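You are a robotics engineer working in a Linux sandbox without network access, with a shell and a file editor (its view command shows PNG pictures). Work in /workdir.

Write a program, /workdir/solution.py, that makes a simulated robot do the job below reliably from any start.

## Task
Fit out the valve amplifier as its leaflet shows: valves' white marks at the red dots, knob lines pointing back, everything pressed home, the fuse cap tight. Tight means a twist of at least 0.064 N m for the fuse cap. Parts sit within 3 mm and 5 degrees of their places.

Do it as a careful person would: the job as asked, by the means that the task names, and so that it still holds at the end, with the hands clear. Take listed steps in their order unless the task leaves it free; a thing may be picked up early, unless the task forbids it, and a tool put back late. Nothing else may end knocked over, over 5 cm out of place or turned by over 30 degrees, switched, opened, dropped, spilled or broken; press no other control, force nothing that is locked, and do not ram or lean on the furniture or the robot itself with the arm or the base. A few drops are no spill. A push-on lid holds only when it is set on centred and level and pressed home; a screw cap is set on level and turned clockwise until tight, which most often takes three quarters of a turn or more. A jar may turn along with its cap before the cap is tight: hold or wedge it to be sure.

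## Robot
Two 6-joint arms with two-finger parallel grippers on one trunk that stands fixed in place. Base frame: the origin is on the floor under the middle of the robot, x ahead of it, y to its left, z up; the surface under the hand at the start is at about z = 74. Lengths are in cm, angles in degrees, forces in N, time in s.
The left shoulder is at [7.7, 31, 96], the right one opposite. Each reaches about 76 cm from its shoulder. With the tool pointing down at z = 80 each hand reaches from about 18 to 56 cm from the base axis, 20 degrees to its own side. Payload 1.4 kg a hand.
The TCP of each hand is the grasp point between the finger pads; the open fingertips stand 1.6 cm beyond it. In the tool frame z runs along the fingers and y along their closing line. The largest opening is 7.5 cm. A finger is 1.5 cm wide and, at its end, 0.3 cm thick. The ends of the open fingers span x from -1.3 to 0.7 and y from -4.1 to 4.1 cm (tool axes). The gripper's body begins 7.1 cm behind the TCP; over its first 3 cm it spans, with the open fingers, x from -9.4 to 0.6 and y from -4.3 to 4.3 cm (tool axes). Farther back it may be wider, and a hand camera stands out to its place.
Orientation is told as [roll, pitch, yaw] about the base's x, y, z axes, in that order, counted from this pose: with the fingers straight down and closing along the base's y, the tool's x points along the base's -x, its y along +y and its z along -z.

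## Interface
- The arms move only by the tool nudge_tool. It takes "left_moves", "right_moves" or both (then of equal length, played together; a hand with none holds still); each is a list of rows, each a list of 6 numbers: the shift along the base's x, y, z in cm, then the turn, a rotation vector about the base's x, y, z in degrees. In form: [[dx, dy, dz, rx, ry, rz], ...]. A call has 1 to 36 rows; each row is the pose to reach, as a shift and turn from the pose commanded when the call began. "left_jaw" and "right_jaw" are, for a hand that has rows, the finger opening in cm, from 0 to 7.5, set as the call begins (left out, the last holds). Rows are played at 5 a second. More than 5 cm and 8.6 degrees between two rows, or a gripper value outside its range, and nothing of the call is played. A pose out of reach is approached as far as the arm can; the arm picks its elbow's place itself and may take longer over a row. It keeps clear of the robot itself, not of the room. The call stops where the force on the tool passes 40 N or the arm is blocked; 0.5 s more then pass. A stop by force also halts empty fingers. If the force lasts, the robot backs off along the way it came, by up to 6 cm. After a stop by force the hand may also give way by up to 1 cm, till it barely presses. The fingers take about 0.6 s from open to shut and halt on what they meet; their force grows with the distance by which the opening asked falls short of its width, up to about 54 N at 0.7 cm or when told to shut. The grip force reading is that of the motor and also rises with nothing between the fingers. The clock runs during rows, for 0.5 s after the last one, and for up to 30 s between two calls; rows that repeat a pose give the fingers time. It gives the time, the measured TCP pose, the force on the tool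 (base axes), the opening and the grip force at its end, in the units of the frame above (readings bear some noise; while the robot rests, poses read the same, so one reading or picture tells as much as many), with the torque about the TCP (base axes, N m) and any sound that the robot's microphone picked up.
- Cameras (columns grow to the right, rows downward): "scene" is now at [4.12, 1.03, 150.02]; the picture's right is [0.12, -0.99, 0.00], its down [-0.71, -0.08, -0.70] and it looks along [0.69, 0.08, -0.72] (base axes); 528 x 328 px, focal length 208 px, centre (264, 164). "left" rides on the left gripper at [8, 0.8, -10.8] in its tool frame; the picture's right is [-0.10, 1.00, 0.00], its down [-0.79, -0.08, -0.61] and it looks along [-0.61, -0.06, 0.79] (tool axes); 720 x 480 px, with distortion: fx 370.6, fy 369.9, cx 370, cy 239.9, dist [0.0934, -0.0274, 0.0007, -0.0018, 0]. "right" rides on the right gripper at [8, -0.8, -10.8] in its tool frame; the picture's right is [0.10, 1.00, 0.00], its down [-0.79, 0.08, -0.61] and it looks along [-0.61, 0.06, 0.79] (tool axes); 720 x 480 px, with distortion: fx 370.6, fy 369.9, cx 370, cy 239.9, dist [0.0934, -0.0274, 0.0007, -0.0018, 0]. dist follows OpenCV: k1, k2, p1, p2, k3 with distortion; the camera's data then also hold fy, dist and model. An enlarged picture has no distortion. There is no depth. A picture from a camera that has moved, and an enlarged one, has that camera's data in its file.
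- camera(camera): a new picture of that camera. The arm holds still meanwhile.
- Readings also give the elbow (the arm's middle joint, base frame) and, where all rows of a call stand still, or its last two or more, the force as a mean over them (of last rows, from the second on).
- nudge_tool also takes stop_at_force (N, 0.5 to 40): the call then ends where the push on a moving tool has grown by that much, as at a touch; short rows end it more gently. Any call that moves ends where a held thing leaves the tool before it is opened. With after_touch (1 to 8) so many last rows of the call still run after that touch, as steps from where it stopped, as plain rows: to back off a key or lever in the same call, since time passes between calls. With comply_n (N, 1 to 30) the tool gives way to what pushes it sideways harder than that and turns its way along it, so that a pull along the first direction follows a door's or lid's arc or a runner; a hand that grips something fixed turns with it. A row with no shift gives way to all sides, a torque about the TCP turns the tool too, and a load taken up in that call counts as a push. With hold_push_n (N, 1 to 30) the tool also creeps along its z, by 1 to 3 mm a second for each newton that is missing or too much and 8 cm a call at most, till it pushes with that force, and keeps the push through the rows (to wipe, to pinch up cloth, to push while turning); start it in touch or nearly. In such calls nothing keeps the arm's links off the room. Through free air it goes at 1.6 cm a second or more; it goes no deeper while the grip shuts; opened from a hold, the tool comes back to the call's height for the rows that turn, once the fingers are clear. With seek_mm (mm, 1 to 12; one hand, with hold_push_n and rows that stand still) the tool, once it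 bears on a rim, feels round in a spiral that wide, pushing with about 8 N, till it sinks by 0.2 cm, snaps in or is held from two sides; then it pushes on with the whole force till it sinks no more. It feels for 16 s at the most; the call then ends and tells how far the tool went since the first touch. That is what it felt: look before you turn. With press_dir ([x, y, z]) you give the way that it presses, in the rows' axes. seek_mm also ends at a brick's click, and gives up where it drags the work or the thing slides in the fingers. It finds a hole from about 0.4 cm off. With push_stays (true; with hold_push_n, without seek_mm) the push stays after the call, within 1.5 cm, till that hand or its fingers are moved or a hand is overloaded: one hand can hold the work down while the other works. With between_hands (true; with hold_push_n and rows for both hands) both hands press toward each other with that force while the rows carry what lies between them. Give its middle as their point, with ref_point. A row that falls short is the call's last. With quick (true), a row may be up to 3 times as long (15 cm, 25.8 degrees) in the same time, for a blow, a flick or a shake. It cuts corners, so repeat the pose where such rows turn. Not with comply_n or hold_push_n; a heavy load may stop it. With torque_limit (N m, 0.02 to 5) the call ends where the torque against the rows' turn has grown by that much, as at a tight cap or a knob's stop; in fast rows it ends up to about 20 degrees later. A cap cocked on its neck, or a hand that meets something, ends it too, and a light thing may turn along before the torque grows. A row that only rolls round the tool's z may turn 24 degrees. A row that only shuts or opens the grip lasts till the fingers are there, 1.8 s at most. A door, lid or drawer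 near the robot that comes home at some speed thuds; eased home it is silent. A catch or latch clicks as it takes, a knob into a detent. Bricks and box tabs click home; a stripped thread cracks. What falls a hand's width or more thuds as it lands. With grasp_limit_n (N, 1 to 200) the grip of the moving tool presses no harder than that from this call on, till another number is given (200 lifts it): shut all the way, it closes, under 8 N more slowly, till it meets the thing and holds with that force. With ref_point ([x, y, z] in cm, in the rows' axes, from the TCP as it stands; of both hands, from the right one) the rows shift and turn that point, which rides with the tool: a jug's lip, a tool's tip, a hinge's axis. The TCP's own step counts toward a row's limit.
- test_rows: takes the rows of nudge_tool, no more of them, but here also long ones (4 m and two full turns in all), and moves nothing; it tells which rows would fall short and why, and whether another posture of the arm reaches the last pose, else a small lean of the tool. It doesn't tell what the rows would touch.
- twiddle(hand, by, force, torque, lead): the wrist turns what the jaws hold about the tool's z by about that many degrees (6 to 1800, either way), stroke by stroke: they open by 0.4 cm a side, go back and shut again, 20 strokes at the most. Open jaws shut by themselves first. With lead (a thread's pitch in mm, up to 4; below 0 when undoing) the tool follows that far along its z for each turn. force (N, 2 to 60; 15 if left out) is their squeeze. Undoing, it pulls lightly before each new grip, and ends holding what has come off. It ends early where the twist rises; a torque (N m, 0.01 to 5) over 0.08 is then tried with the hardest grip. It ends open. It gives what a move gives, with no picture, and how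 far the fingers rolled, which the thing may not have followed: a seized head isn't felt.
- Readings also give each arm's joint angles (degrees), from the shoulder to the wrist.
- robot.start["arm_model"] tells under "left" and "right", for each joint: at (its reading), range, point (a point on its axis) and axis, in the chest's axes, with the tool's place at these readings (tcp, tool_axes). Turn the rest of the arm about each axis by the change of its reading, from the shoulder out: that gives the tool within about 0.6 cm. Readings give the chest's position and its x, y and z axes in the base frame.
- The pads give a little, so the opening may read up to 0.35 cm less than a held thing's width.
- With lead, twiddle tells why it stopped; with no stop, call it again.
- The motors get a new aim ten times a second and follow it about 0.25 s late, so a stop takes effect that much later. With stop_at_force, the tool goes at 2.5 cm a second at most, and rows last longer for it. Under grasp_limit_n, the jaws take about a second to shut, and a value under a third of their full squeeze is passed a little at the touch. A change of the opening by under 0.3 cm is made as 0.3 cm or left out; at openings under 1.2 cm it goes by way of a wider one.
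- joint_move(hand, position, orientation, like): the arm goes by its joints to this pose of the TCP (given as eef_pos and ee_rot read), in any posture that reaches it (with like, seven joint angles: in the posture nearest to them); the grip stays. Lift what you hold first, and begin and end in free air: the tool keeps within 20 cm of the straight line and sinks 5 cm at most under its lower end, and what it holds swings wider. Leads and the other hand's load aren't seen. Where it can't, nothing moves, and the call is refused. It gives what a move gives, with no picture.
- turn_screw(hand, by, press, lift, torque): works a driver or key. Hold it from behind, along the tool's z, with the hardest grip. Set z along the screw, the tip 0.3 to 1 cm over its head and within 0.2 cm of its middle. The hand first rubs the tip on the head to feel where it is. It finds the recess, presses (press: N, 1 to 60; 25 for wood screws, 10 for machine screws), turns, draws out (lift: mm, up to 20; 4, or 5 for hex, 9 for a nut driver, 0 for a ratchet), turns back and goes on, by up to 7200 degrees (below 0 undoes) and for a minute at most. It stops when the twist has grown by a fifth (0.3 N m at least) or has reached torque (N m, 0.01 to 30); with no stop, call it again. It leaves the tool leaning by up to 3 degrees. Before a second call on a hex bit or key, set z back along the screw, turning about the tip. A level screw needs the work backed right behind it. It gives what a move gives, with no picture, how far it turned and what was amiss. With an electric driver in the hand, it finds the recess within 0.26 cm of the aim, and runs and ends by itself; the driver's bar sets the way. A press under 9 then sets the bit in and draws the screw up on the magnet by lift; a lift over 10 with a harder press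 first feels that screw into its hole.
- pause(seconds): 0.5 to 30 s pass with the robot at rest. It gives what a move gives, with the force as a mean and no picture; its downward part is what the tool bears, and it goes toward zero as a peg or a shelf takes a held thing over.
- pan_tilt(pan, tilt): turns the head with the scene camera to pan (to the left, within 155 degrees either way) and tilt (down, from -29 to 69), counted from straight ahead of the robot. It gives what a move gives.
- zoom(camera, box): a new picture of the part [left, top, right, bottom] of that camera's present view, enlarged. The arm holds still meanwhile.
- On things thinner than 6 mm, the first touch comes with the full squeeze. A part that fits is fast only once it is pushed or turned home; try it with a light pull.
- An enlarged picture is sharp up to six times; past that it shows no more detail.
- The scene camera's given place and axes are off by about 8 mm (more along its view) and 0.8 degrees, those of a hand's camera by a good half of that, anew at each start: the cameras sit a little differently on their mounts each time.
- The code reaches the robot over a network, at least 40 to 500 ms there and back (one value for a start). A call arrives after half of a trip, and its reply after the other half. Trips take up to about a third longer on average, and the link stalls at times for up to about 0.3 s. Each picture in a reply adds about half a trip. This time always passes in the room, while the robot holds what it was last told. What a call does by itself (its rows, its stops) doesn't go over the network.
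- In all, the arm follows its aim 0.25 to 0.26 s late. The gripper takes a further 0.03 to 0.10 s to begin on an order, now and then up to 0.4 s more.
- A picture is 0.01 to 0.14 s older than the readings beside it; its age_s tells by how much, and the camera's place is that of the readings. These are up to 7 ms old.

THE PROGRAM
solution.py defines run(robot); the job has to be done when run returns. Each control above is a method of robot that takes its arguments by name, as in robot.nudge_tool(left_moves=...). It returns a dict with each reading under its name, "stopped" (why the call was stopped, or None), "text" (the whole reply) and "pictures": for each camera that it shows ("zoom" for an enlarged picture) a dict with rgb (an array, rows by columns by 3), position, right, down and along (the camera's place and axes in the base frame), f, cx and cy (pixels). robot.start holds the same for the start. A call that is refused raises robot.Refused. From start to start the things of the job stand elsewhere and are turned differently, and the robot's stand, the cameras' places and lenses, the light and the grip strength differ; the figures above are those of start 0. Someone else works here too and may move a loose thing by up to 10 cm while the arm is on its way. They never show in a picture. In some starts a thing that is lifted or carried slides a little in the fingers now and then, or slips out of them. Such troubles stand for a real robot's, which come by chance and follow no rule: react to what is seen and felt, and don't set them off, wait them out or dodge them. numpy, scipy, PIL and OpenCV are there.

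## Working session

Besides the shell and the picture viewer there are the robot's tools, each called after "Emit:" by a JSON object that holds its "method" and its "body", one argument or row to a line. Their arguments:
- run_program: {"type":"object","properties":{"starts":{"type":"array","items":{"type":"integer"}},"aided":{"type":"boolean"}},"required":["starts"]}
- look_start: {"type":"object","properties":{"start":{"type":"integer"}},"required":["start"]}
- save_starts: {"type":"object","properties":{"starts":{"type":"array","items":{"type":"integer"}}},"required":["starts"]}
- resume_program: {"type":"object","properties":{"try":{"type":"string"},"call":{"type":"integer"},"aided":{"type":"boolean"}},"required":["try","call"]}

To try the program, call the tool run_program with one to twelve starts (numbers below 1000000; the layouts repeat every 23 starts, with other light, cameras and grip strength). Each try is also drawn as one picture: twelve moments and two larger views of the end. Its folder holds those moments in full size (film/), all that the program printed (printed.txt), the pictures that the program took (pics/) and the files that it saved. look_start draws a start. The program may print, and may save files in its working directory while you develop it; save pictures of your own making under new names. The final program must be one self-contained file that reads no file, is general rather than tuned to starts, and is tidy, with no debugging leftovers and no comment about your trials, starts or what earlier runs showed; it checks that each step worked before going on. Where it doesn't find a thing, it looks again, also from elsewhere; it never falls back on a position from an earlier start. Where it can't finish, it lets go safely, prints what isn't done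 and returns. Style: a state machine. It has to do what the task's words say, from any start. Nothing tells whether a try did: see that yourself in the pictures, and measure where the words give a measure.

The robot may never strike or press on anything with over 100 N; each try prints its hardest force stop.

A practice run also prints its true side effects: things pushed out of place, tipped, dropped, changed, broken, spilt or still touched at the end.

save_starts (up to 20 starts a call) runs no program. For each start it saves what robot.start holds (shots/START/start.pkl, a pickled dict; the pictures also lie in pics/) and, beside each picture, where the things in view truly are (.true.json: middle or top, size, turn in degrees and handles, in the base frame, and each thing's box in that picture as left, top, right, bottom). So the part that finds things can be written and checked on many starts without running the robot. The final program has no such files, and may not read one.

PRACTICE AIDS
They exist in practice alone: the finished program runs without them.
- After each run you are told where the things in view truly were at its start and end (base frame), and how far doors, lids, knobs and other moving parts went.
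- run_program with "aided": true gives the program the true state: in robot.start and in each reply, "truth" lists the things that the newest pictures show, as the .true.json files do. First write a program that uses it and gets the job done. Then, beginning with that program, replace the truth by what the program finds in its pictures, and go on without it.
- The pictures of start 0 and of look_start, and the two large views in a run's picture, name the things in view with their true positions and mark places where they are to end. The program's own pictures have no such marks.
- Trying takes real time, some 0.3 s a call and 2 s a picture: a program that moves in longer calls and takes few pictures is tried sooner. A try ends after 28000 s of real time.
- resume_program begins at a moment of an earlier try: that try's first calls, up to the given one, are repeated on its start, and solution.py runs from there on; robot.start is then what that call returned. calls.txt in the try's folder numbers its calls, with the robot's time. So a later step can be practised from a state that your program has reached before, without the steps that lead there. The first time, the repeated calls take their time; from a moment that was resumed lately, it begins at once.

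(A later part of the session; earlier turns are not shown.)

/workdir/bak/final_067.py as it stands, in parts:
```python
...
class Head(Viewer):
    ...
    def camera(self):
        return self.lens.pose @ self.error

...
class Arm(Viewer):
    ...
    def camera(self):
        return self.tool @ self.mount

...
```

```bash
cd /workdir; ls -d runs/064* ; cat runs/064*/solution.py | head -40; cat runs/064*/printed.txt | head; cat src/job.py
```

```text
runs/064_start77702
def run(robot):
    r = robot.camera(camera="scene")
    print([(t["name"], t["centre"], t["yaw"], t["tilt"]) for t in r["truth"] if "driver" in t["name"]])
[('small driver valve', [53.8, 10.8, 83.9], -90.0, 1)]
# ----------------------------------------------------------------- the job

FLEX = 0.03    # cm that the readings sink for each newton of push, beyond what the hand truly does
HOVER = 0.5    # cm between a held part and the opening that it is aimed at
OUTWARD = (-0.04, -0.15, 0.05, -0.25, -0.08, 0.12)    # cm by which the tries at an opening are aimed away from the arm
THREAD, PITCH = 0.3, 0.15    # cm that the fuse cap sinks on its thread: in all, and in one turn
TIGHT = 0.13   # N m by which a tight cap's twist stands over that of a running one
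PUSHES = ((25, 0), (23, 2), (32, 0), (25, 3.5), (37, 0), (37, 0))    # N of each press, and degrees by which it rocks
FOLDED = (0.0, 102.0, 78.0, 90.0, 0.0)    # joint angles of a parked arm, from the shoulder on
PATIENCE = 7   # setbacks with one part after which the job is given up
REACH = Box((20, -55, TABLE), (90, 55, TABLE))    # the stretch of table ahead of the head that the arms can work on


class Job:
    """The state machine: each state is a method that returns the next one."""

    def __init__(self, robot):
        self.link = Link(robot)
        self.head, self.arms = Head(self.link), [Arm(self.link, side) for side in ("left", "right")]
        self.room = Room()
        self.oriented = set()
        self.coverage = self.part = self.arm = self.plan = self.origin = self.sweep = None
        self.gate = self.misses = self.setbacks = 0
        self.turned, self.twists = 0.0, []

    def run(self):
        state = self.prepare
        for _ in range(3000):
            try:
                state = state()
            except (Trouble, ValueError, self.link.robot.Refused) as trouble:
                print(f"{self.part.name if self.part else 'at the outset'}: {trouble}")
                self.setbacks += 1
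                state = self.recover if self.setbacks <= PATIENCE + 1 else self.give_up
            if state is None or self.setbacks > PATIENCE + 3:
                break
        left = [part.name for part in self.room.unfitted()]
        print("Not fitted: " + ", ".join(left) if left else "All parts are fitted.")

    # ---- moves and looks that the states share

    def travel(self, arm, goal, jaw=None):
        skin = Gripper(max(arm.opening, jaw or 0)).skin()
        carried = self.part if arm.held is not None else None
        if carried is not None:
            skin = np.r_[skin, apply(arm.held, carried.skin())]
        route = plan_route(arm, goal, skin, self.room.solids(without=carried))
        if route is None:
            raise Trouble("there is no free way")
        arm.glide(route, rest=1, jaw=jaw)

    def park(self, arm, work):
        """Fold the arm and swing it aside, away from the place of work."""
        heading = bearing(work[:3, 3] - arm.kinematics.foot) + (65 if arm.side == "left" else -65)
        goal = arm.belief.tool(np.r_[arm.kinematics.side * np.clip(heading, -120, 120), FOLDED])
        if np.linalg.norm(difference(goal, arm.tool)[:3]) > 6:
            self.travel(arm, goal)

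    def overlook(self, work, zone):
        """The head's view of a zone round a place of work, with the arms out of the way."""
        for arm in self.arms:
            self.park(arm, work)
        self.head.face(work[:3, 3])
        return Outlook(self.head, self.head.close_up(apply(work, zone.corners()), 0.0), self.room)

    def take_up(self, arm):
        """Make this the working arm."""
        self.arm = arm
        for each in self.arms:
            each.anchor()
        self.park(self.arms[arm is self.arms[0]], self.room.amplifier.place)
        if arm not in self.oriented:
            self.orient(arm)

    def orient(self, arm):
        """Learn where a hand truly is by looking at the amplifier with it, from afar and then from near by."""
        amplifier = self.room.amplifier

        def finds(distance, turn, lean, draws):
            _, goal = plan_view(self.room, [arm], apply(amplifier.place, (-3, 0, PLATE)), distance, turn, lean)
            if goal is not None:
                self.travel(arm, goal, jaw=7.5)
            return goal is not None and sight(arm, arm.picture(), amplifier, self.room, draws).support > 0.58

        for turn in (0, 30, -30):
            if finds(34, turn, 10, 30) and finds(22, turn, 25, 3):
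                return self.oriented.add(arm)
            arm.belief = Belief(arm.kinematics)
        raise Trouble("the hand camera does not find the amplifier")

    def go_and_view(self, arms, point, distance, turn, lean, worth=None):
        """Bring one of the arms' cameras to where it sees a point; tell whether one can."""
        arm, goal = plan_view(self.room, arms, point, distance, turn, lean, worth)
        if arm is not None:
            self.take_up(arm)
            self.travel(arm, goal, jaw=7.5)
        return arm is not None

    def confirm(self, view, thing):
        """Measure a standing thing if it should be in the picture; tell whether the picture agrees with its place."""
        if not in_sight(self.arm, thing, self.room) or sight(self.arm, view, thing, self.room).support > GOOD:
            return True
        return thing is not self.room.amplifier and behind_plate(thing.place[:3, 3], self.arm.camera[:3, 3], 1.5).any()

    def glance(self):
        """A picture of the working hand; the amplifier in it, if any, tells where the hand is."""
        view = self.arm.picture()
        self.confirm(view, self.room.amplifier)
        return view

    def grasp_pose(self, back=0.0):
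        plan = self.plan
        return self.part.place @ self.part.hold(plan.pick_heading, plan.lean, back + SHALLOW * (plan.spot is not None))

    def seat_pose(self, height, turn=0.0):
        """The tool's pose that holds the part this high over its seat."""
        return self.room.seat(self.part) @ pose((0, 0, height), rot_z(turn)) @ inverse(self.arm.held)

    def resting_place(self):
        """Where the held part may be stood: on its plan's spot, or else where the hand took it from."""
        joints, held = self.origin
        return self.arm.belief.tool(joints) @ held if self.plan.spot is None else self.plan.spot

    def offset(self):
        """Shift and turn of the held part from its seat."""
        return own_step(self.arm.tool @ self.arm.held, self.room.seat(self.part))

    def over_seat(self):
        return np.linalg.norm(self.offset()[:2]) < 2

    def heading(self):
        """The hand's heading, counted from that of the part's seat."""
        return bearing((inverse(self.room.seat(self.part)) @ self.arm.tool)[:3, 1]) - 90

    def tip(self):
        """The lowest point of the held part, in the tool's frame."""
        return apply(self.arm.held, (0, 0, -self.part.hangs))

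    def holding(self):
        """Whether the fingers are on the part, which may have slid to where it is thinner."""
        width = self.part.width
        return min(width - 0.45, 0.6 * width) < self.arm.opening < 2 * self.part.body.radius + 0.25

    def look_at_part(self):
        part, view = self.part, self.glance()
        within = inverse(part.guide.place) @ part.place
        if not self.confirm(view, part.guide):
            raise Trouble("it is not where it was")
        part.place = part.guide.place @ within

    def look_at_held(self, view):
        """Find how the part sits in the hand. If it seems to have slid, a closer look has to bear that out."""
        arm, part = self.arm, self.part
        if not self.holding():
            raise Trouble("it is not in the hand")
        slid = sight_slid(arm, view, part, self.room)
        support, held = sight_held(arm, arm.held, part, self.room)
        if slid is not None:
            rival, slid = sight_held(arm, slid, part, self.room)
            if rival > support - 0.1:
                support, held = rival, slid
        arm.held, part.place = held, arm.tool @ held
        return support > GOOD

    def look_at_seat(self, view):
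        self.part.place = self.arm.tool @ self.arm.held
        return self.confirm(view, self.room.amplifier)

    def doubt(self, reason):
        """A setback at first; if the same doubt outlasts looking anew, the work goes on."""
        if self.setbacks < 2:
            raise Trouble(reason)

    def height_under_load(self, force):
        """How high the held part is over its seat while the hand presses on it."""
        arm, part = self.arm, self.part
        part.place = arm.tool @ arm.held
        fit = sight_bent(arm, arm.picture(), self.room, force)
        if fit.support < GOOD:
            return self.offset()[2] + FLEX * force
        return (inverse(arm.mount @ fit.T @ part.seat) @ arm.held)[2, 3]

    def draw_out(self):
        """Take the held part up off its seat, pulling harder where it sticks."""
        arm, clear = self.arm, self.part.gates[0] + 3.0
        for pull in (0.0, 15.0, 28.0):
            if self.offset()[2] < clear - 1.5:
                arm.bear(-pull, self.tip(), self.seat_pose(0.0))
                arm.line(shifted(arm.tool, UP * max(clear - self.offset()[2], 0.0)), step=0.4)

    def let_go(self):
        """Open the fingers and take them up and off the part."""
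        arm, part = self.arm, self.part
        part.place = arm.tool @ arm.held
        arm.grip(part.width + 0.8)
        arm.held = self.sweep = None
        try:
            arm.line(shifted(arm.tool, UP * (part.body.top - part.grip_height + 3.0)), step=0.8)
        except Trouble:
            self.withdraw()

    def withdraw(self):
        """Take an empty hand back from the part, along its fingers."""
        arm, part = self.arm, self.part
        arm.held = None
        if part.place is not None and np.linalg.norm((arm.tool - part.place)[:3, 3]) < part.standoff + part.body.top:
            arm.grip(max(arm.opening, part.width + SLACK))
            arm.line(arm.tool @ pose((0, 0, -part.standoff)), step=0.8)

    # ---- states

    def prepare(self):
        for arm in self.arms:
            if not calibrate_mount(arm, arm.lens):
                calibrate_mount(arm, arm.picture())
        return self.find_amplifier

    def find_amplifier(self):
        amplifier, ahead = self.room.amplifier, self.link.reading["head pan, tilt"][0]
        wide, near = Box(-REACH.half, REACH.half), Box((-20, -25, 0), (20, 25, 0))
        for pan in (0, 25, -25, 60, -60, 0):
            work = pose(rotation=rot_z(ahead + pan)) @ pose(REACH.middle)
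            guesses = self.overlook(work, wide).guesses(amplifier, work, wide)
            finding = self.overlook(guesses[0], near).find(amplifier, guesses[0], near) if guesses else None
            if finding is not None:
                self.room.place_amplifier(finding.place)
                self.head.correct(finding.place @ inverse(finding.fit.T))
                return self.survey
        raise Trouble("the amplifier is not to be seen")

    def survey(self):
        """Look the table over with the head; what has left its place is looked for anew."""
        room, amplifier = self.room, self.room.amplifier
        outlook = self.overlook(amplifier.place, ZONE)
        finding = outlook.measure(amplifier, amplifier.place, outlook.close_up(amplifier, [amplifier.place]), 0.3)
        if finding.fit.support < GOOD:
            return self.find_amplifier
        if np.linalg.norm(difference(finding.place, amplifier.place) * (1, 1, 1, 0, 0, 0.25)) > 0.3:
            room.place_amplifier(finding.place)
        if self.arm is not None and self.arm.held is not None:
            return self.carry
        for thing in room.standing():
            if thing.likeness > 0.4 and outlook.likeness_in_place(thing) < 0.5 * thing.likeness:
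                room.forget(thing)
        outlook.look_for(room.missing())
        for thing in room.standing():
            thing.likeness = 0.0 if thing.place is None else outlook.likeness_in_place(thing)
        self.coverage = Coverage(room)
        self.coverage.note(outlook, [limb for arm in self.arms for limb in arm.limbs()])
        return self.search

    def search(self):
        """Look for what is still missing with a hand camera, each time where least has been seen."""
        if not self.room.missing() or self.coverage.looks > 14:
            return self.choose
        spot = self.coverage.next_spot()
        if self.go_and_view(self.arms, spot, 30, 0, 0, lambda eye: 10 * self.coverage.worth(spot, eye)):
            outlook = Outlook(self.arm, self.glance(), self.room)
            outlook.look_for(self.room.missing())
            self.coverage.note(outlook)
        return self.search

    def choose(self):
        """Take the leaflet's next part in hand, and settle the arm and the hold for it."""
        part = self.part = self.room.unfitted()[0]
        if part.place is None:
            raise Trouble("it is not to be found")
        if part.badge and not part.turn_seen:
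            return self.inspect
        self.plan = Planner(self.room, self.arms, part).best()
        if self.plan is None:
            raise Trouble("no hold reaches both the part and its seat")
        known = self.plan.arm in self.oriented
        self.take_up(self.plan.arm)
        return self.approach if known else self.choose

    def inspect(self):
        """Look at the part from side after side, each time where most is yet unseen, until its stripe shows."""
        part = self.part

        def shown(eye):
            back = pose(-part.place[:3, 3])
            screens = [(part.opaque, np.eye(4), 0.055)] + moved_screens(back, self.room.screens(part))
            return part.badge.shown(apply(back, eye), screens)

        unseen = 1 - 0.3 * shown(self.head.camera[:3, 3])
        for _ in range(8):
            if self.go_and_view(self.arms, apply(part.place, UP), 22, 0, 20, lambda eye: 3 * unseen @ shown(eye)):
                outlook = Outlook(self.arm, self.glance(), self.room)
                if part.holder is None:
                    outlook.look_for([part])
                else:
                    outlook.fill(part.holder)
                if part.turn_seen:
                    return self.choose
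                unseen *= 1 - 0.6 * shown(outlook.eye)
        raise Trouble("its stripe is not to be seen")

    def approach(self):
        arm, part, planned = self.arm, self.part, self.part.place
        self.travel(arm, self.grasp_pose(part.standoff + 3), jaw=part.width + SLACK)
        arm.belief.aim_at(part.guide)
        self.look_at_part()
        return self.choose if part.badge and abs(own_step(part.place, planned)[5]) > 10 else self.reach

    def reach(self):
        arm = self.arm
        for back, step, within in ((0.6 * self.part.standoff, 0.8, 0.2), (0.0, 0.3, 0.1)):
            arm.line(self.grasp_pose(back), step=step)
            arm.settle(self.grasp_pose(back), self.part.pad, within)
            self.look_at_part()
        arm.settle(self.grasp_pose(), self.part.pad, 0.1)
        return self.grasp

    def grasp(self):
        arm, part, plan = self.arm, self.part, self.plan
        arm.grip(0, rows=8, grasp_limit_n=part.squeeze)
        if not -0.45 < arm.opening - part.width < 0.25:
            raise Trouble("the fingers did not close on it")
        arm.belief.aim_at(None)
        self.link.sounds.clear()
        arm.held = inverse(arm.tool) @ part.place @ pose(rotation=rot_z(plan.pick_heading - plan.seat_heading))
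        self.origin = arm.joints, arm.held.copy()
        arm.held[1, 3] -= apply(arm.held, (0, 0, part.grip_height))[1]
        return self.lift

    def lift(self):
        arm, start = self.arm, self.arm.tool
        if self.plan.spot is not None:
            arm.line(start @ pose((0, 0, -7)), step=0.5)
            return self.set_aside
        if self.over_seat():
            self.draw_out()
            return self.survey
        arm.line(shifted(start, UP * (self.part.draw + 1.0)), step=0.3)
        arm.line(shifted(start, UP * 5.0))
        return self.carry

    def set_aside(self):
        """Stand the held part down, feeling round for the hole where it came out of one."""
        arm, part = self.arm, self.part
        self.travel(arm, shifted(self.resting_place() @ inverse(arm.held), UP * (part.draw + 3.0)))
        gap = HOVER + (0.0 if self.look_at_held(self.glance()) else part.body.top - part.grip_height)
        spot = self.resting_place()
        hover = shifted(spot @ inverse(arm.held), part.draw * UP + gap * arm.arc(self.tip()))
        arm.line(hover, step=0.6)
        arm.settle(hover, self.tip(), 0.1)
        arm.touch_down(self.tip())
        if part.draw:
            arm.feel_for_hole()
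        arm.relax()
        self.let_go()
        part.place, part.likeness = pose(np.r_[part.place[:2, 3], spot[2, 3]], rot_z(bearing(part.place[:3, 0]))), 0.0
        return self.survey if self.setbacks < PATIENCE else self.finish

    def carry(self):
        self.gate = self.misses = 0
        self.travel(self.arm, self.seat_pose(self.part.gates[0] + 3.0))
        view = self.arm.picture()
        found = self.look_at_seat(view)
        if not self.look_at_held(view):
            raise Trouble("it is not to be seen between the fingers")
        if not found:
            self.doubt("its seat is not where it was")
        return self.align

    def align(self):
        """Hover where the shoulder alone would lower the part into its next opening."""
        arm, part = self.arm, self.part
        gate, arc = part.gates[self.gate], arm.arc(self.tip())
        if clearance(arm, arm.posture(self.seat_pose(0.0)), Gripper(arm.opening).skin(), self.room.solids(part)) < -0.5:
            raise Trouble("as it sits in the fingers, the hand has no room at its seat")
        aside = OUTWARD[self.misses] * unit((part.place[:3, 3] - arm.kinematics.foot) * (1, 1, 0))
        arm.line(shifted(self.seat_pose(gate), aside + (HOVER + 0.3) * arc), step=0.6)
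        found = []
        while len(found) < 5:
            arm.settle(shifted(self.seat_pose(gate), aside + HOVER * arc), self.tip(), 0.07, 3, arc)
            view = arm.picture()
            found.append(self.look_at_seat(view))
            if (len(found) > 1 or self.look_at_held(view)) and found[-1]:
                miss = apply(arm.tool, self.tip()) - apply(self.seat_pose(gate), self.tip()) - aside
                if np.linalg.norm(miss - miss[2] * arc) < part.leeway:
                    break
        if not any(found):
            self.doubt("its seat is not where it was")
        return self.insert

    def insert(self):
        arm, part = self.arm, self.part
        gate = part.gates[self.gate]
        for depth in part.probes:
            arm.sink(self.tip(), self.offset()[2] - gate + depth)
            if self.offset()[2] < gate - 0.4:
                break
        if part.shove:
            arm.bear(part.shove, self.tip(), self.seat_pose(0.0))
        height = self.height_under_load(part.shove or 2.5 * depth)
        if part.shove:
            arm.relax()
        if height > gate - 0.2:
            return self.back_off
        if self.gate + 1 == len(part.gates):
            return getattr(self, part.fastening)
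        self.gate += 1
        return self.align

    def back_off(self):
        """Lift the part off the rim that it has met, to aim it anew."""
        self.misses += 1
        if self.misses == len(OUTWARD):
            raise Trouble("the part does not go in")
        self.arm.sink(self.tip(), -1.0)
        return self.align

    def slide(self):
        """Run the shield down its socket first, as a push would swing it in the fingers."""
        self.arm.line(self.seat_pose(0.2), step=0.25)
        return self.press if self.height_under_load(3.0) < self.part.gates[-1] - 0.4 else self.back_off

    def press(self):
        """Press ever harder, and rock, until the part snaps home; in the end its height alone has to tell."""
        for force, rock in PUSHES:
            self.arm.bear(force, self.tip(), self.seat_pose(0.0), rock)
            self.arm.relax()
            if self.link.snapped():
                return self.release
            view = self.arm.picture()
            seen = self.look_at_seat(view) & self.look_at_held(view)
            if seen and self.offset()[2] > self.part.gates[-1] - 0.15:
                return self.back_off
        if seen and self.setbacks >= 3 and self.offset()[2] < 0.2:
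            return self.release
        raise Trouble("it does not go home")

    def lower(self):
        """Take the fuse as far down its bore as the fingers can; it slides the rest of the way."""
        self.arm.line(self.seat_pose(0.55), step=0.25)
        if self.height_under_load(2.0) > 1.1:
            raise Trouble("the fuse sticks in its holder")
        self.arm.relax()
        return self.release

    def set_on(self):
        """Bring the cap down on the start of its thread."""
        self.arm.sink(self.tip(), self.offset()[2] + 0.5)
        if self.height_under_load(3.0) > THREAD + 0.2:
            raise Trouble("the cap does not reach its thread")
        self.turned, self.twists = 0.0, []
        self.sweep = plan_sweep(self.room, self.arm, self.part, self.plan)
        return self.screw

    def screw(self):
        """One clockwise stroke. On a tight cap the fingers slip, and the twist stays high."""
        arm, seat = self.arm, self.room.seat(self.part)
        start, stroke = inverse(seat) @ arm.tool, self.heading() - self.sweep[0]
        path = [seat @ pose(rotation=rot_z(-turn)) @ start for turn in np.linspace(0, stroke, 2 + int(stroke / 4))[1:]]
        arm.follow(path, push=2.5, point=self.tip(), rest=2)
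        self.turned += stroke
        self.twists.append(self.link.reading[arm.side + "_torque"][2])
        arm.relax()
        if len(self.twists) > 4 and min(self.twists[-2:]) > np.median(self.twists[:-2]) + TIGHT:
            return self.release
        if self.turned > 1300:
            raise Trouble("the cap does not get tight")
        return self.regrip

    def regrip(self):
        arm, part, seat = self.arm, self.part, self.room.seat(self.part)
        rise = max(THREAD - PITCH * self.turned / 360, 0.0) + 0.1
        arm.grip(part.width + 1.0)
        low, high = self.heading(), self.sweep[1]
        path = [seat @ pose((0, 0, rise)) @ part.hold(heading, self.plan.lean)
                for heading in np.linspace(low, high, 2 + int(abs(high - low) / 6))]
        arm.follow(path[1:])
        sight(arm, arm.picture(), self.room.amplifier, self.room)
        arm.settle(path[-1], part.pad, 0.1, 3)
        arm.relax()
        arm.grip(0, rows=5, grasp_limit_n=part.squeeze)
        if not self.holding():
            raise Trouble("the fingers did not close on it")
        arm.held = inverse(arm.tool) @ seat @ pose((0, 0, rise - 0.1))
        return self.screw

    def release(self):
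        self.let_go()
        return self.check

    def check(self):
        """See, from another side if need be, that the part has stayed on its seat."""
        arm, part, seat = self.arm, self.part, self.room.seat(self.part)
        part.place = seat
        for turn in (None, 0, 40, -40):
            if turn is None or self.go_and_view([arm], apply(seat, UP), 20, turn, 25):
                fit, off = sight_seated(arm, self.glance(), part, self.room)
                if fit.support > GOOD and abs(off[5]) > part.askew and self.setbacks < 2:
                    part.place = seat @ pose(rotation=rot_z(off[5]))
                    return self.retake
                if self.link.snapped() or fit.support > GOOD and abs(off[2]) < 0.25:
                    part.holder, self.setbacks = self.room.amplifier, 0
                    self.link.sounds.clear()
                    return self.survey if self.room.unfitted() else self.finish
        raise Trouble("it is not on its seat")

    def retake(self):
        """Go back for a knob whose line points astray, to pull it off and set it on anew."""
        self.plan = self.plan._replace(pick_heading=self.plan.seat_heading)
        self.setbacks += 1
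        return self.approach

    def recover(self):
        """Get clear after a setback; then try again, with the part still in hand or by looking for it anew."""
        arm, part, again = self.arm, self.part, self.setbacks < PATIENCE
        for each in self.arms:
            each.anchor()
            each.belief.aim_at(None)
        if self.sweep is not None:
            if again:
                return self.regrip
            self.let_go()
        elif arm is not None and arm.held is not None and self.holding():
            if self.link.snapped():
                return self.release
            if self.over_seat():
                self.draw_out()
            keep = self.setbacks % (3 if part.holder is None else 5) and self.plan.spot is None
            return self.survey if again and keep else self.set_aside
        elif part is not None and part.holder is not self.room.amplifier:
            if arm is not None:
                self.withdraw()
            if self.link.snapped():
                return self.check
            self.room.forget(part)
        if not again or not self.room.unfitted():
            return self.finish
        return self.survey if self.room.amplifier.place is not None else self.find_amplifier

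    def give_up(self):
        """Where a held part cannot even be set aside, lower it onto what is under it and let go."""
        arm = self.arm
        if arm is not None and arm.held is not None:
            arm.anchor()
            with contextlib.suppress(Trouble):
                arm.line(shifted(arm.tool, UP * (TABLE + HOVER - apply(arm.tool, self.tip())[2])), stop_at_force=20)
            arm.touch_down(self.tip())
            arm.relax()
            self.let_go()
        return self.finish

    def finish(self):
        """Take the hands clear."""
        if self.room.amplifier.place is not None:
            for arm in self.arms:
                self.park(arm, self.room.amplifier.place)
```

```bash
cd /workdir && for d in runs/067_start*; do echo -n "$d: "; awk '$4=="pan_tilt"{printf "%s ", $1}' $d/calls.txt; echo; done; grep -n "self.parts\b" src/*.py | head; grep -n "def unfitted" -A4 src/*.py
```

```text
runs/067_start230: 2 5 9 77 120 162 219 276 317 471 510 
runs/067_start231: 2 5 10 73 121 166 204 263 303 464 503 
runs/067_start232: 2 5 9 67 109 148 195 270 310 444 477 
runs/067_start233: 1 4 9 83 132 172 211 268 305 481 519 
runs/067_start234: 1 4 8 69 121 160 217 274 310 432 473 484 
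runs/067_start235: 2 5 9 71 111 152 196 256 297 469 506 
runs/067_start236: 1 4 8 71 114 153 209 276 314 468 514 
runs/067_start237: 2 5 9 61 110 157 200 262 308 459 501 
runs/067_start238: 1 4 8 95 145 183 224 276 317 483 531 
runs/067_start239: 2 5 9 73 114 159 200 250 286 303 472 508 
runs/067_start241: 3 7 11 81 129 172 220 306 367 559 604 
runs/067_start243: 3 6 10 146 184 230 268 340 388 530 563 594 
src/plan.py:15:        self.parts = parts_in_order()
src/plan.py:16:        self.amplifier = Amplifier([part for part in self.parts if isinstance(part, Valve)])
src/plan.py:19:        for part in self.parts:
src/plan.py:24:        return [part for part in self.parts if part.holder is thing]
src/plan.py:31:        return [part for part in self.parts if part.holder is not self.amplifier]
src/plan.py:54:        parts = [(part.body, part.place) for part in self.parts if part is not without and part.place is not None]
src/plan.py:30:    def unfitted(self):
src/plan.py-31-        return [part for part in self.parts if part.holder is not self.amplifier]
src/plan.py-32-
src/plan.py-33-    def missing(self):
src/plan.py-34-        return [thing for thing in self.standing() if thing.place is None]
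```

```bash
cd /workdir && cat > solution.py <<'E'
def run(robot):
    r = robot.camera(camera="scene")
    print([(t["name"], t["centre"], t["yaw"], t["tilt"]) for t in r["truth"] if "driver" in t["name"] or "glass" in t["name"]])
E
```

```text
(no output)
```

Emit:
{"method": "resume_program", "body": {
  "try": "067_start238",
  "call": 224,
  "aided": true
}}

```text
start 238: the program ran to its end; ended at 306 s after 1 calls; force stops 0; side effects: none; picture: runs/068_start238/film.png
truly, at the start (base frame, cm): small driver valve middle [39.4, -22.9, 79.0], turned -64.0 degrees; black output valve middle [41.8, -16.1, 79.9], turned -79.0 degrees; black output valve middle [46.2, -25.3, 79.9], turned -149.0 degrees; red rectifier valve middle [48.6, -18.5, 79.6], turned -129.0 degrees; valve shield middle [63.6, 20.5, 78.8], turned -89.0 degrees; fuse cap middle [40.5, 25.4, 75.1], turned -64.0 degrees; large knob middle [41.4, 18.9, 74.9], turned -8.0 degrees; small knob middle [58.8, -29.7, 74.9], turned -92.0 degrees; black key middle [48.2, 34.0, 75.3], turned -89.0 degrees; white high c key middle [50.7, 44.4, 74.8], turned -91.0 degrees; white d key middle [50.7, 49.8, 74.8], turned -92.0 degrees; white f key middle [50.7, 39.0, 74.8], turned -91.0 degrees; white a key middle [50.7, 55.2, 74.8], turned -92.0 degrees; valve block middle [44.0, -20.7, 75.0], turned -109.0 degrees; black key middle [60.0, 34.0, 75.3], turned -88.0 degrees; fuse block middle [57.7, 24.7, 74.8], turned -91.0 degrees
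truly, at the end (base frame, cm): small driver valve middle [53.8, 10.8, 83.9], turned -90.0 degrees; black output valve middle [53.8, -1.1, 84.9], turned -90.0 degrees; black output valve middle [53.8, 4.7, 84.9], turned -90.0 degrees; red rectifier valve middle [53.8, -6.9, 84.6], turned -90.0 degrees; valve shield middle [63.6, 20.5, 78.8], turned -89.0 degrees; fuse cap middle [40.5, 25.4, 75.1], turned -64.0 degrees; large knob middle [41.4, 18.9, 74.9], turned -8.0 degrees; small knob middle [58.8, -29.7, 74.9], turned -92.0 degrees; black key middle [48.2, 34.0, 75.3], turned -89.0 degrees; white f key middle [50.7, 39.0, 74.8], turned -91.0 degrees; white high c key middle [50.7, 44.4, 74.8], turned -91.0 degrees; white d key middle [50.7, 49.8, 74.8], turned -92.0 degrees; white a key middle [50.7, 55.2, 74.8], turned -92.0 degrees; valve block middle [43.9, -20.7, 75.0], turned -109.0 degrees; black key middle [60.0, 34.0, 75.3], turned -88.0 degrees; fuse block middle [57.7, 24.7, 74.8], turned -91.0 degrees
[('small driver valve', [53.8, 10.8, 83.9], -90.0, 1)]
```

Emit:
{"method": "resume_program", "body": {
  "try": "067_start243",
  "call": 268,
  "aided": true
}}

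```text
start 243: the program ran to its end; ended at 342 s after 1 calls; force stops 0; side effects: none; picture: runs/069_start243/film.png
truly, at the start (base frame, cm): small driver valve middle [57.8, 21.6, 79.0], turned 0.0 degrees; black output valve middle [52.7, 26.7, 79.9], turned -15.0 degrees; black output valve middle [62.9, 26.6, 79.9], turned -85.0 degrees; red rectifier valve middle [57.8, 31.8, 79.6], turned -65.0 degrees; large knob middle [19.5, 47.1, 74.9], turned -26.0 degrees; small knob middle [44.8, 13.2, 74.9], turned -79.0 degrees; valve amplifier middle [36.8, 39.6, 79.7], turned -45.0 degrees; fuse block middle [26.5, 54.3, 74.8], turned -33.0 degrees; valve block middle [57.8, 26.7, 75.0], turned -45.0 degrees; amplifier leaflet middle [53.5, 58.9, 87.3], turned -46.0 degrees; black key middle [10.1, 58.1, 75.3], turned -44.0 degrees
truly, at the end (base frame, cm): small driver valve middle [30.4, 45.7, 83.9], turned -45.0 degrees; black output valve middle [38.8, 37.3, 84.9], turned -45.0 degrees; black output valve middle [34.7, 41.3, 84.9], turned -45.0 degrees; red rectifier valve middle [42.9, 33.2, 84.6], turned -45.0 degrees; valve shield middle [23.5, 62.3, 78.8], turned -52.0 degrees; fuse cap middle [18.9, 53.4, 75.1], turned -76.0 degrees; large knob middle [19.5, 47.1, 74.9], turned -26.0 degrees; small knob middle [44.8, 13.2, 74.9], turned -79.0 degrees; white f key middle [8.3, 63.4, 74.8], turned -46.0 degrees; white high c key middle [4.5, 67.2, 74.8], turned -46.0 degrees; fuse block middle [26.5, 54.3, 74.8], turned -33.0 degrees; white d key middle [0.7, 71.1, 74.8], turned -47.0 degrees; white a key middle [-3.2, 74.9, 74.8], turned -47.0 degrees; valve amplifier middle [36.8, 39.6, 79.7], turned -45.0 degrees
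[('small driver valve', [30.4, 45.7, 83.9], -45.0, 0)]
```

Emit:
{"method": "resume_program", "body": {
  "try": "067_start241",
  "call": 220,
  "aided": true
}}

```text
start 241: the program ran to its end; ended at 334 s after 1 calls; force stops 0; side effects: none; picture: runs/070_start241/film.png
truly, at the start (base frame, cm): glass fuse middle [52.3, -23.9, 76.0], turned -112.0 degrees; valve shield middle [61.6, -30.3, 78.8], turned -126.0 degrees; fuse cap middle [51.9, -15.2, 75.1], turned -129.0 degrees; large knob middle [41.4, -13.2, 74.9], turned -59.0 degrees; valve amplifier middle [39.6, -36.8, 79.7], turned -135.0 degrees; valve block middle [19.3, -48.7, 75.0], turned -141.0 degrees; fuse block middle [52.3, -23.9, 74.8], turned -112.0 degrees; amplifier leaflet middle [48.7, -63.6, 87.3], turned -136.0 degrees; black key middle [58.1, -10.0, 75.3], turned -134.0 degrees; white f key middle [63.4, -8.3, 74.8], turned -136.0 degrees; black key middle [66.5, -18.4, 75.3], turned -133.0 degrees
truly, at the end (base frame, cm): small driver valve middle [45.7, -30.4, 83.9], turned -135.0 degrees; black output valve middle [37.3, -38.8, 84.9], turned -135.0 degrees; black output valve middle [41.3, -34.7, 84.9], turned -135.0 degrees; red rectifier valve middle [33.2, -42.9, 84.6], turned -135.0 degrees; valve shield middle [61.6, -30.3, 78.8], turned -126.0 degrees; fuse cap middle [51.9, -15.2, 75.1], turned -129.0 degrees; large knob middle [41.4, -13.2, 74.9], turned -59.0 degrees; small knob middle [28.4, -55.1, 74.9], turned 172.0 degrees; valve block middle [19.3, -48.6, 75.0], turned -141.0 degrees; valve amplifier middle [39.6, -36.8, 79.7], turned -135.0 degrees; amplifier leaflet middle [48.7, -63.6, 87.3], turned -136.0 degrees
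[('glass fuse', [52.3, -23.9, 76.0], -112.0, 0), ('small driver valve', [45.7, -30.4, 83.9], -135.0, 0)]
```

Emit:
{"method": "resume_program", "body": {
  "try": "067_start232",
  "call": 195,
  "aided": true
}}

```text
start 232: the program ran to its end; ended at 317 s after 1 calls; force stops 1, the hardest at 40 N; side effects: none; picture: runs/071_start232/film.png
truly, at the start (base frame, cm): small driver valve middle [46.5, -26.2, 79.0], turned -31.0 degrees; black output valve middle [44.8, -19.2, 79.9], turned -46.0 degrees; black output valve middle [53.5, -24.4, 79.9], turned -116.0 degrees; red rectifier valve middle [51.8, -17.4, 79.6], turned -96.0 degrees; valve shield middle [63.8, 21.8, 78.8], turned -102.0 degrees; fuse cap middle [37.4, 20.3, 75.1], turned -62.0 degrees; large knob middle [49.3, 20.7, 74.9], turned -29.0 degrees; small knob middle [56.8, -34.0, 74.9], turned -163.0 degrees; black key middle [48.2, 34.0, 75.3], turned -89.0 degrees; white high c key middle [50.7, 44.4, 74.8], turned -91.0 degrees; white f key middle [50.7, 39.0, 74.8], turned -91.0 degrees; white d key middle [50.7, 49.8, 74.8], turned -92.0 degrees; white a key middle [50.7, 55.2, 74.8], turned -92.0 degrees; black key middle [60.0, 34.0, 75.3], turned -88.0 degrees; valve block middle [49.1, -21.8, 75.0], turned -76.0 degrees; fuse block middle [56.9, 21.5, 74.8], turned -117.0 degrees
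truly, at the end (base frame, cm): small driver valve middle [53.8, 10.8, 83.9], turned -90.0 degrees; black output valve middle [53.8, -1.1, 84.9], turned -90.0 degrees; black output valve middle [53.8, 4.7, 84.9], turned -90.0 degrees; red rectifier valve middle [53.8, -6.9, 84.6], turned -90.0 degrees; valve shield middle [63.8, 21.8, 78.8], turned -102.0 degrees; fuse cap middle [37.4, 20.3, 75.1], turned -62.0 degrees; large knob middle [49.3, 20.7, 74.9], turned -29.0 degrees; small knob middle [56.8, -34.0, 74.9], turned -163.0 degrees; black key middle [48.2, 34.0, 75.3], turned -89.0 degrees; white high c key middle [50.7, 44.4, 74.8], turned -91.0 degrees; white f key middle [50.7, 39.0, 74.8], turned -91.0 degrees; white d key middle [50.7, 49.8, 74.8], turned -92.0 degrees; white a key middle [50.7, 55.2, 74.8], turned -92.0 degrees; valve block middle [49.0, -21.9, 75.0], turned -76.0 degrees; black key middle [60.0, 34.0, 75.3], turned -88.0 degrees; fuse block middle [56.9, 21.5, 74.8], turned -117.0 degrees
[('small driver valve', [53.8, 10.8, 83.9], -90.0, 1)]
```

```bash
cd /workdir && cp solution.py exp/probe.py && cp bak/final_067.py solution.py && wc -l solution.py; sed -n 60,200p runs/067_start232/calls.txt | awk '{printf "%s:%s:%s ", $1,$2,substr($4,1,4)} END{print ""}'; sed -n 9,60p runs/067_start232/calls.txt | awk '{printf "%s:%s:%s ", $1,$2,substr($4,1,4)} END{print ""}'; ls runs/067_start232/pics/*zoom.png | xargs -n1 basename | tr '\n' ' '
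```

```text
2438 solution.py
60:83.7:join 61:85.0:nudg 62:86.2:nudg 63:87.8:nudg 64:90.4:nudg 65:90.8:came 66:95.7:nudg 67:97.0:pan_ 68:97.4:came 69:97.8:zoom 70:98.3:zoom 71:100.4:join 72:101.4:join 73:105.4:nudg 74:105.7:came 75:108.9:nudg 76:110.0:nudg 77:110.3:came 78:115.0:nudg 79:115.3:came 80:117.1:nudg 81:120.1:nudg 82:122.8:nudg 83:124.2:nudg 84:127.6:nudg 85:127.9:came 86:130.7:zoom 87:132.6:nudg 88:133.6:nudg 89:134.6:nudg 90:134.9:came 91:137.5:zoom 92:138.8:nudg 93:139.9:nudg 94:140.9:nudg 95:141.2:came 96:143.8:nudg 97:145.4:nudg 98:145.7:came 99:148.6:nudg 100:149.8:nudg 101:152.3:nudg 102:153.4:join 103:154.6:nudg 104:155.8:nudg 105:157.6:nudg 106:160.3:nudg 107:160.6:came 108:166.0:nudg 109:167.3:pan_ 110:167.6:came 111:168.1:zoom 112:168.6:zoom 113:170.6:join 114:171.7:join 115:175.3:nudg 116:175.6:came 117:178.8:nudg 118:179.1:came 119:183.4:nudg 120:184.5:nudg 121:185.6:nudg 122:186.6:nudg 123:187.7:nudg 124:188.0:came 125:191.2:nudg 126:193.9:nudg 127:195.3:nudg 128:199.6:nudg 129:199.9:came 130:202.6:zoom 131:204.7:nudg 132:205.8:nudg 133:206.1:came 134:208.8:zoom 135:211.1:nudg 136:212.7:nudg 137:213.0:came 138:216.0:nudg 139:217.2:nudg 140:219.7:nudg 141:220.8:join 142:222.0:nudg 143:223.2:nudg 144:225.0:nudg 145:227.7:nudg 146:228.0:came 147:233.8:nudg 148:235.1:pan_ 149:235.4:came 150:235.9:zoom 151:236.4:zoom 152:238.9:join 153:239.9:join 154:244.3:nudg 155:244.6:came 156:245.8:zoom 157:248.6:join 158:249.7:join 159:251.4:nudg 160:251.8:came 161:255.2:nudg 162:255.5:came 163:259.7:nudg 164:260.0:came 165:263.5:nudg 166:266.1:nudg 167:267.5:nudg 168:273.4:nudg 169:273.7:came 170:276.2:zoom 171:278.2:nudg 172:279.3:nudg 173:280.3:nudg 174:281.3:nudg 175:281.6:came 176:284.6:zoom 177:285.9:nudg 178:287.0:nudg 179:288.0:nudg 180:288.3:came 181:291.3:nudg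 182:293.6:nudg 183:294.6:join 184:294.9:came 185:296.8:nudg 186:298.0:nudg 187:301.0:nudg 188:302.0:join 189:303.2:nudg 190:304.5:nudg 191:306.3:nudg 192:308.5:nudg 193:308.8:came 194:315.3:nudg 195:316.6:pan_ 196:316.9:came 197:317.4:zoom 198:317.9:zoom 199:320.1:join 200:321.2:join 
9:10.1:pan_ 10:10.4:came 11:10.9:zoom 12:11.4:zoom 13:12.0:zoom 14:12.8:zoom 15:17.5:zoom 16:18.2:zoom 17:18.8:zoom 18:19.3:zoom 19:20.0:zoom 20:20.5:zoom 21:23.0:join 22:24.0:join 23:28.5:nudg 24:28.8:came 25:31.8:nudg 26:32.1:came 27:34.3:join 28:35.3:join 29:37.9:nudg 30:38.2:came 31:41.4:nudg 32:41.7:came 33:45.8:nudg 34:46.8:nudg 35:47.1:came 36:50.6:nudg 37:53.2:nudg 38:54.6:nudg 39:56.8:nudg 40:57.1:came 41:59.5:zoom 42:61.8:nudg 43:62.9:nudg 44:63.2:came 45:65.6:zoom 46:66.8:nudg 47:67.9:nudg 48:68.9:nudg 49:69.2:came 50:70.7:nudg 51:71.7:nudg 52:72.7:nudg 53:73.0:came 54:75.3:nudg 55:76.9:nudg 56:77.2:came 57:79.8:nudg 58:81.0:nudg 59:82.7:nudg 60:83.7:join 
004_zoom.png 007_zoom.png 008_zoom.png 011_zoom.png 012_zoom.png 013_zoom.png 014_zoom.png 015_zoom.png 017_zoom.png 018_zoom.png 019_zoom.png 020_zoom.png 021_zoom.png 048_zoom.png 053_zoom.png 083_zoom.png 084_zoom.png 103_zoom.png 109_zoom.png 133_zoom.png 134_zoom.png 154_zoom.png 159_zoom.png 177_zoom.png 178_zoom.png 183_zoom.png 199_zoom.png 206_zoom.png 229_zoom.png 230_zoom.png 257_zoom.png 263_zoom.png 283_zoom.png 309_zoom.png 310_zoom.png 330_zoom.png 336_zoom.png 351_zoom.png 352_zoom.png 375_zoom.png 376_zoom.png 381_zoom.png 492_zoom.png 493_zoom.png 509_zoom.png 512_zoom.png 526_zoom.png 527_zoom.png 543_zoom.png 548_zoom.png 
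```

```bash
cd /workdir && cmp solution.py bak/final_067.py && cp exp/probe.py solution.py && cat solution.py
```

```text
def run(robot):
    r = robot.camera(camera="scene")
    print([(t["name"], t["centre"], t["yaw"], t["tilt"]) for t in r["truth"] if "driver" in t["name"] or "glass" in t["name"]])
```

Emit:
{"method": "resume_program", "body": {
  "try": "067_start232",
  "call": 181,
  "aided": true
}}

```text
start 232: the program ran to its end; ended at 292 s after 1 calls; force stops 1, the hardest at 40 N; side effects: amp driver is still touched; picture: runs/072_start232/film.png
truly, at the start (base frame, cm): small driver valve middle [46.5, -26.2, 79.0], turned -31.0 degrees; black output valve middle [44.8, -19.2, 79.9], turned -46.0 degrees; black output valve middle [53.5, -24.4, 79.9], turned -116.0 degrees; red rectifier valve middle [51.8, -17.4, 79.6], turned -96.0 degrees; valve shield middle [63.8, 21.8, 78.8], turned -102.0 degrees; fuse cap middle [37.4, 20.3, 75.1], turned -62.0 degrees; large knob middle [49.3, 20.7, 74.9], turned -29.0 degrees; small knob middle [56.8, -34.0, 74.9], turned -163.0 degrees; black key middle [48.2, 34.0, 75.3], turned -89.0 degrees; white high c key middle [50.7, 44.4, 74.8], turned -91.0 degrees; white f key middle [50.7, 39.0, 74.8], turned -91.0 degrees; white d key middle [50.7, 49.8, 74.8], turned -92.0 degrees; white a key middle [50.7, 55.2, 74.8], turned -92.0 degrees; black key middle [60.0, 34.0, 75.3], turned -88.0 degrees; valve block middle [49.1, -21.8, 75.0], turned -76.0 degrees; fuse block middle [56.9, 21.5, 74.8], turned -117.0 degrees
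truly, at the end (base frame, cm): glass fuse middle [56.9, 21.5, 76.0], turned -117.0 degrees; small driver valve middle [53.8, 10.8, 85.2], turned -90.0 degrees; black output valve middle [53.8, -1.1, 84.9], turned -90.0 degrees; black output valve middle [53.8, 4.7, 84.9], turned -90.0 degrees; valve shield middle [63.8, 21.8, 78.8], turned -102.0 degrees; fuse cap middle [37.4, 20.3, 75.1], turned -62.0 degrees; large knob middle [49.3, 20.7, 74.9], turned -29.0 degrees; valve amplifier middle [54.0, 2.0, 79.7], turned -90.0 degrees; fuse block middle [56.9, 21.5, 74.8], turned -117.0 degrees; black key middle [48.2, 34.0, 75.3], turned -89.0 degrees; black key middle [60.0, 34.0, 75.3], turned -88.0 degrees; amplifier leaflet middle [79.8, -3.2, 87.3], turned -88.0 degrees; white f key middle [50.7, 39.0, 74.8], turned -91.0 degrees; white high c key middle [50.7, 44.4, 74.8], turned -91.0 degrees; white d key middle [50.7, 49.8, 74.8], turned -92.0 degrees; white a key middle [50.7, 55.2, 74.8], turned -92.0 degrees
[('small driver valve', [53.8, 10.8, 85.2], -90.0, 1)]
```

Emit:
{"method": "resume_program", "body": {
  "try": "067_start230",
  "call": 219,
  "aided": true
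}}

```text
start 230: the program ran to its end; ended at 318 s after 1 calls; force stops 0; side effects: none; picture: runs/073_start230/film.png
truly, at the start (base frame, cm): small driver valve middle [44.7, -25.1, 79.0], turned -37.0 degrees; black output valve middle [43.7, -18.0, 79.9], turned -52.0 degrees; black output valve middle [51.8, -24.2, 79.9], turned -122.0 degrees; red rectifier valve middle [50.8, -17.0, 79.6], turned -102.0 degrees; valve shield middle [62.6, 26.3, 78.8], turned -112.0 degrees; fuse cap middle [41.5, 24.3, 75.1], turned -111.0 degrees; large knob middle [36.9, 15.9, 74.9], turned -51.0 degrees; small knob middle [57.2, -35.2, 74.9], turned -96.0 degrees; black key middle [48.2, 34.0, 75.3], turned -89.0 degrees; white high c key middle [50.7, 44.4, 74.8], turned -91.0 degrees; white d key middle [50.7, 49.8, 74.8], turned -92.0 degrees; white f key middle [50.7, 39.0, 74.8], turned -91.0 degrees; white a key middle [50.7, 55.2, 74.8], turned -92.0 degrees; black key middle [60.0, 34.0, 75.3], turned -88.0 degrees; fuse block middle [54.7, 24.8, 74.8], turned -90.0 degrees; valve block middle [47.8, -21.1, 75.0], turned -82.0 degrees
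truly, at the end (base frame, cm): small driver valve middle [53.8, 10.8, 83.9], turned -90.0 degrees; black output valve middle [53.8, -1.1, 84.9], turned -90.0 degrees; black output valve middle [53.8, 4.7, 84.9], turned -90.0 degrees; red rectifier valve middle [53.8, -6.9, 84.6], turned -90.0 degrees; valve shield middle [62.6, 26.3, 78.8], turned -112.0 degrees; fuse cap middle [41.5, 24.3, 75.1], turned -111.0 degrees; large knob middle [36.9, 15.9, 74.9], turned -51.0 degrees; small knob middle [57.2, -35.2, 74.9], turned -96.0 degrees; black key middle [48.2, 34.0, 75.3], turned -89.0 degrees; white high c key middle [50.7, 44.4, 74.8], turned -91.0 degrees; white d key middle [50.7, 49.8, 74.8], turned -92.0 degrees; white f key middle [50.7, 39.0, 74.8], turned -91.0 degrees; white a key middle [50.7, 55.2, 74.8], turned -92.0 degrees; valve block middle [47.7, -21.1, 75.0], turned -82.0 degrees; black key middle [60.0, 34.0, 75.3], turned -88.0 degrees; fuse block middle [54.7, 24.8, 74.8], turned -90.0 degrees
[('small driver valve', [53.8, 10.8, 83.9], -90.0, 0)]
```

Emit:
{"method": "resume_program", "body": {
  "try": "067_start231",
  "call": 204,
  "aided": true
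}}

```text
start 231: the program ran to its end; ended at 268 s after 1 calls; force stops 0; side effects: none; picture: runs/074_start231/film.png
truly, at the start (base frame, cm): small driver valve middle [50.2, -24.6, 79.0], turned -49.0 degrees; black output valve middle [50.8, -17.4, 79.9], turned -64.0 degrees; black output valve middle [57.4, -25.1, 79.9], turned -134.0 degrees; red rectifier valve middle [57.9, -17.9, 79.6], turned -114.0 degrees; valve shield middle [61.9, 21.6, 78.8], turned -117.0 degrees; fuse cap middle [41.7, 20.7, 75.1], turned -99.0 degrees; large knob middle [39.9, 15.9, 74.9], turned -57.0 degrees; small knob middle [41.2, -31.3, 74.9], turned -162.0 degrees; fuse block middle [51.3, 20.5, 74.8], turned -62.0 degrees; valve amplifier middle [54.0, 2.0, 79.7], turned -90.0 degrees; black key middle [48.2, 34.0, 75.3], turned -89.0 degrees; white f key middle [50.7, 39.0, 74.8], turned -91.0 degrees; black key middle [60.0, 34.0, 75.3], turned -88.0 degrees
truly, at the end (base frame, cm): small driver valve middle [53.7, 10.7, 83.9], turned -90.0 degrees; black output valve middle [53.8, -1.1, 84.9], turned -90.0 degrees; black output valve middle [53.8, 4.7, 84.9], turned -90.0 degrees; red rectifier valve middle [53.8, -6.9, 84.6], turned -90.0 degrees; valve shield middle [61.9, 21.6, 78.8], turned -117.0 degrees; fuse cap middle [41.7, 20.7, 75.1], turned -99.0 degrees; large knob middle [39.9, 15.9, 74.9], turned -57.0 degrees; small knob middle [41.2, -31.3, 74.9], turned -162.0 degrees; black key middle [48.2, 34.0, 75.3], turned -89.0 degrees; white f key middle [50.7, 39.0, 74.8], turned -91.0 degrees; white high c key middle [50.7, 44.4, 74.8], turned -91.0 degrees; white d key middle [50.7, 49.8, 74.8], turned -92.0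 degrees; white a key middle [50.7, 55.2, 74.8], turned -92.0 degrees; fuse block middle [51.3, 20.5, 74.8], turned -62.0 degrees; black key middle [60.0, 34.0, 75.3], turned -88.0 degrees; valve block middle [53.9, -21.2, 75.0], turned -94.0 degrees
[('small driver valve', [53.7, 10.7, 83.9], -90.0, 1)]
```

Emit:
{"method": "resume_program", "body": {
  "try": "067_start233",
  "call": 211,
  "aided": true
}}

```text
start 233: the program ran to its end; ended at 340 s after 1 calls; force stops 0; side effects: none; picture: runs/075_start233/film.png
truly, at the start (base frame, cm): small driver valve middle [45.4, -24.7, 79.0], turned -53.0 degrees; black output valve middle [46.4, -17.5, 79.9], turned -68.0 degrees; black output valve middle [52.6, -25.6, 79.9], turned -138.0 degrees; red rectifier valve middle [53.5, -18.5, 79.6], turned -118.0 degrees; valve shield middle [61.5, 25.5, 78.8], turned -95.0 degrees; fuse cap middle [55.1, 27.5, 75.1], turned -61.0 degrees; large knob middle [43.8, 20.9, 74.9], turned -38.0 degrees; small knob middle [49.6, -35.7, 74.9], turned -164.0 degrees; black key middle [48.2, 34.0, 75.3], turned -89.0 degrees; white high c key middle [50.7, 44.4, 74.8], turned -91.0 degrees; white f key middle [50.7, 39.0, 74.8], turned -91.0 degrees; white d key middle [50.7, 49.8, 74.8], turned -92.0 degrees; white a key middle [50.7, 55.2, 74.8], turned -92.0 degrees; black key middle [60.0, 34.0, 75.3], turned -88.0 degrees; valve block middle [49.5, -21.6, 75.0], turned -98.0 degrees; fuse block middle [54.0, 21.7, 74.8], turned -86.0 degrees
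truly, at the end (base frame, cm): small driver valve middle [53.7, 10.8, 83.9], turned -90.0 degrees; black output valve middle [53.7, -1.1, 84.9], turned -90.0 degrees; black output valve middle [53.8, 4.7, 84.9], turned -90.0 degrees; red rectifier valve middle [53.8, -6.9, 84.6], turned -90.0 degrees; valve shield middle [61.5, 25.5, 78.8], turned -95.0 degrees; fuse cap middle [55.1, 27.5, 75.1], turned -61.0 degrees; large knob middle [43.8, 20.9, 74.9], turned -38.0 degrees; small knob middle [49.6, -35.7, 74.9], turned -164.0 degrees; black key middle [48.2, 34.0, 75.3], turned -89.0 degrees; white high c key middle [50.7, 44.4, 74.8], turned -91.0 degrees; white f key middle [50.7, 39.0, 74.8], turned -91.0 degrees; white d key middle [50.7, 49.8, 74.8], turned -92.0 degrees; white a key middle [50.7, 55.2, 74.8], turned -92.0 degrees; valve block middle [49.3, -21.5, 75.0], turned -97.0 degrees; black key middle [60.0, 34.0, 75.3], turned -88.0 degrees; fuse block middle [54.0, 21.7, 74.8], turned -86.0 degrees
[('small driver valve', [53.7, 10.8, 83.9], -90.0, 1)]
```

Emit:
{"method": "resume_program", "body": {
  "try": "067_start234",
  "call": 217,
  "aided": true
}}

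```text
start 234: the program ran to its end; ended at 369 s after 1 calls; force stops 0; side effects: none; picture: runs/076_start234/film.png
truly, at the start (base frame, cm): small driver valve middle [52.9, -26.5, 79.0], turned -36.0 degrees; black output valve middle [51.8, -19.4, 79.9], turned -51.0 degrees; black output valve middle [60.0, -25.4, 79.9], turned -121.0 degrees; red rectifier valve middle [58.9, -18.3, 79.6], turned -101.0 degrees; valve shield middle [62.4, 21.6, 78.8], turned -106.0 degrees; fuse cap middle [35.5, 20.9, 75.1], turned -111.0 degrees; large knob middle [41.4, 12.5, 74.9], turned -23.0 degrees; small knob middle [42.7, -26.0, 74.9], turned -137.0 degrees; black key middle [48.2, 34.0, 75.3], turned -89.0 degrees; white high c key middle [50.7, 44.4, 74.8], turned -91.0 degrees; white f key middle [50.7, 39.0, 74.8], turned -91.0 degrees; white d key middle [50.7, 49.8, 74.8], turned -92.0 degrees; white a key middle [50.7, 55.2, 74.8], turned -92.0 degrees; fuse block middle [55.3, 26.6, 74.8], turned -67.0 degrees; black key middle [60.0, 34.0, 75.3], turned -88.0 degrees
truly, at the end (base frame, cm): small driver valve middle [53.8, 10.8, 83.9], turned -90.0 degrees; black output valve middle [53.8, -1.1, 84.9], turned -90.0 degrees; black output valve middle [53.8, 4.7, 84.9], turned -90.0 degrees; red rectifier valve middle [53.8, -6.9, 84.6], turned -90.0 degrees; valve shield middle [62.4, 21.6, 78.8], turned -106.0 degrees; fuse cap middle [35.5, 20.9, 75.1], turned -111.0 degrees; large knob middle [41.4, 12.5, 74.9], turned -23.0 degrees; small knob middle [42.7, -26.0, 74.9], turned -137.0 degrees; black key middle [48.2, 34.0, 75.3], turned -89.0 degrees; white high c key middle [50.7, 44.4, 74.8], turned -91.0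 degrees; white f key middle [50.7, 39.0, 74.8], turned -91.0 degrees; white d key middle [50.7, 49.8, 74.8], turned -92.0 degrees; white a key middle [50.7, 55.2, 74.8], turned -92.0 degrees; fuse block middle [55.3, 26.6, 74.8], turned -67.0 degrees; valve block middle [55.7, -22.4, 75.0], turned -81.0 degrees; black key middle [60.0, 34.0, 75.3], turned -88.0 degrees
[('small driver valve', [53.8, 10.8, 83.9], -90.0, 0)]
```

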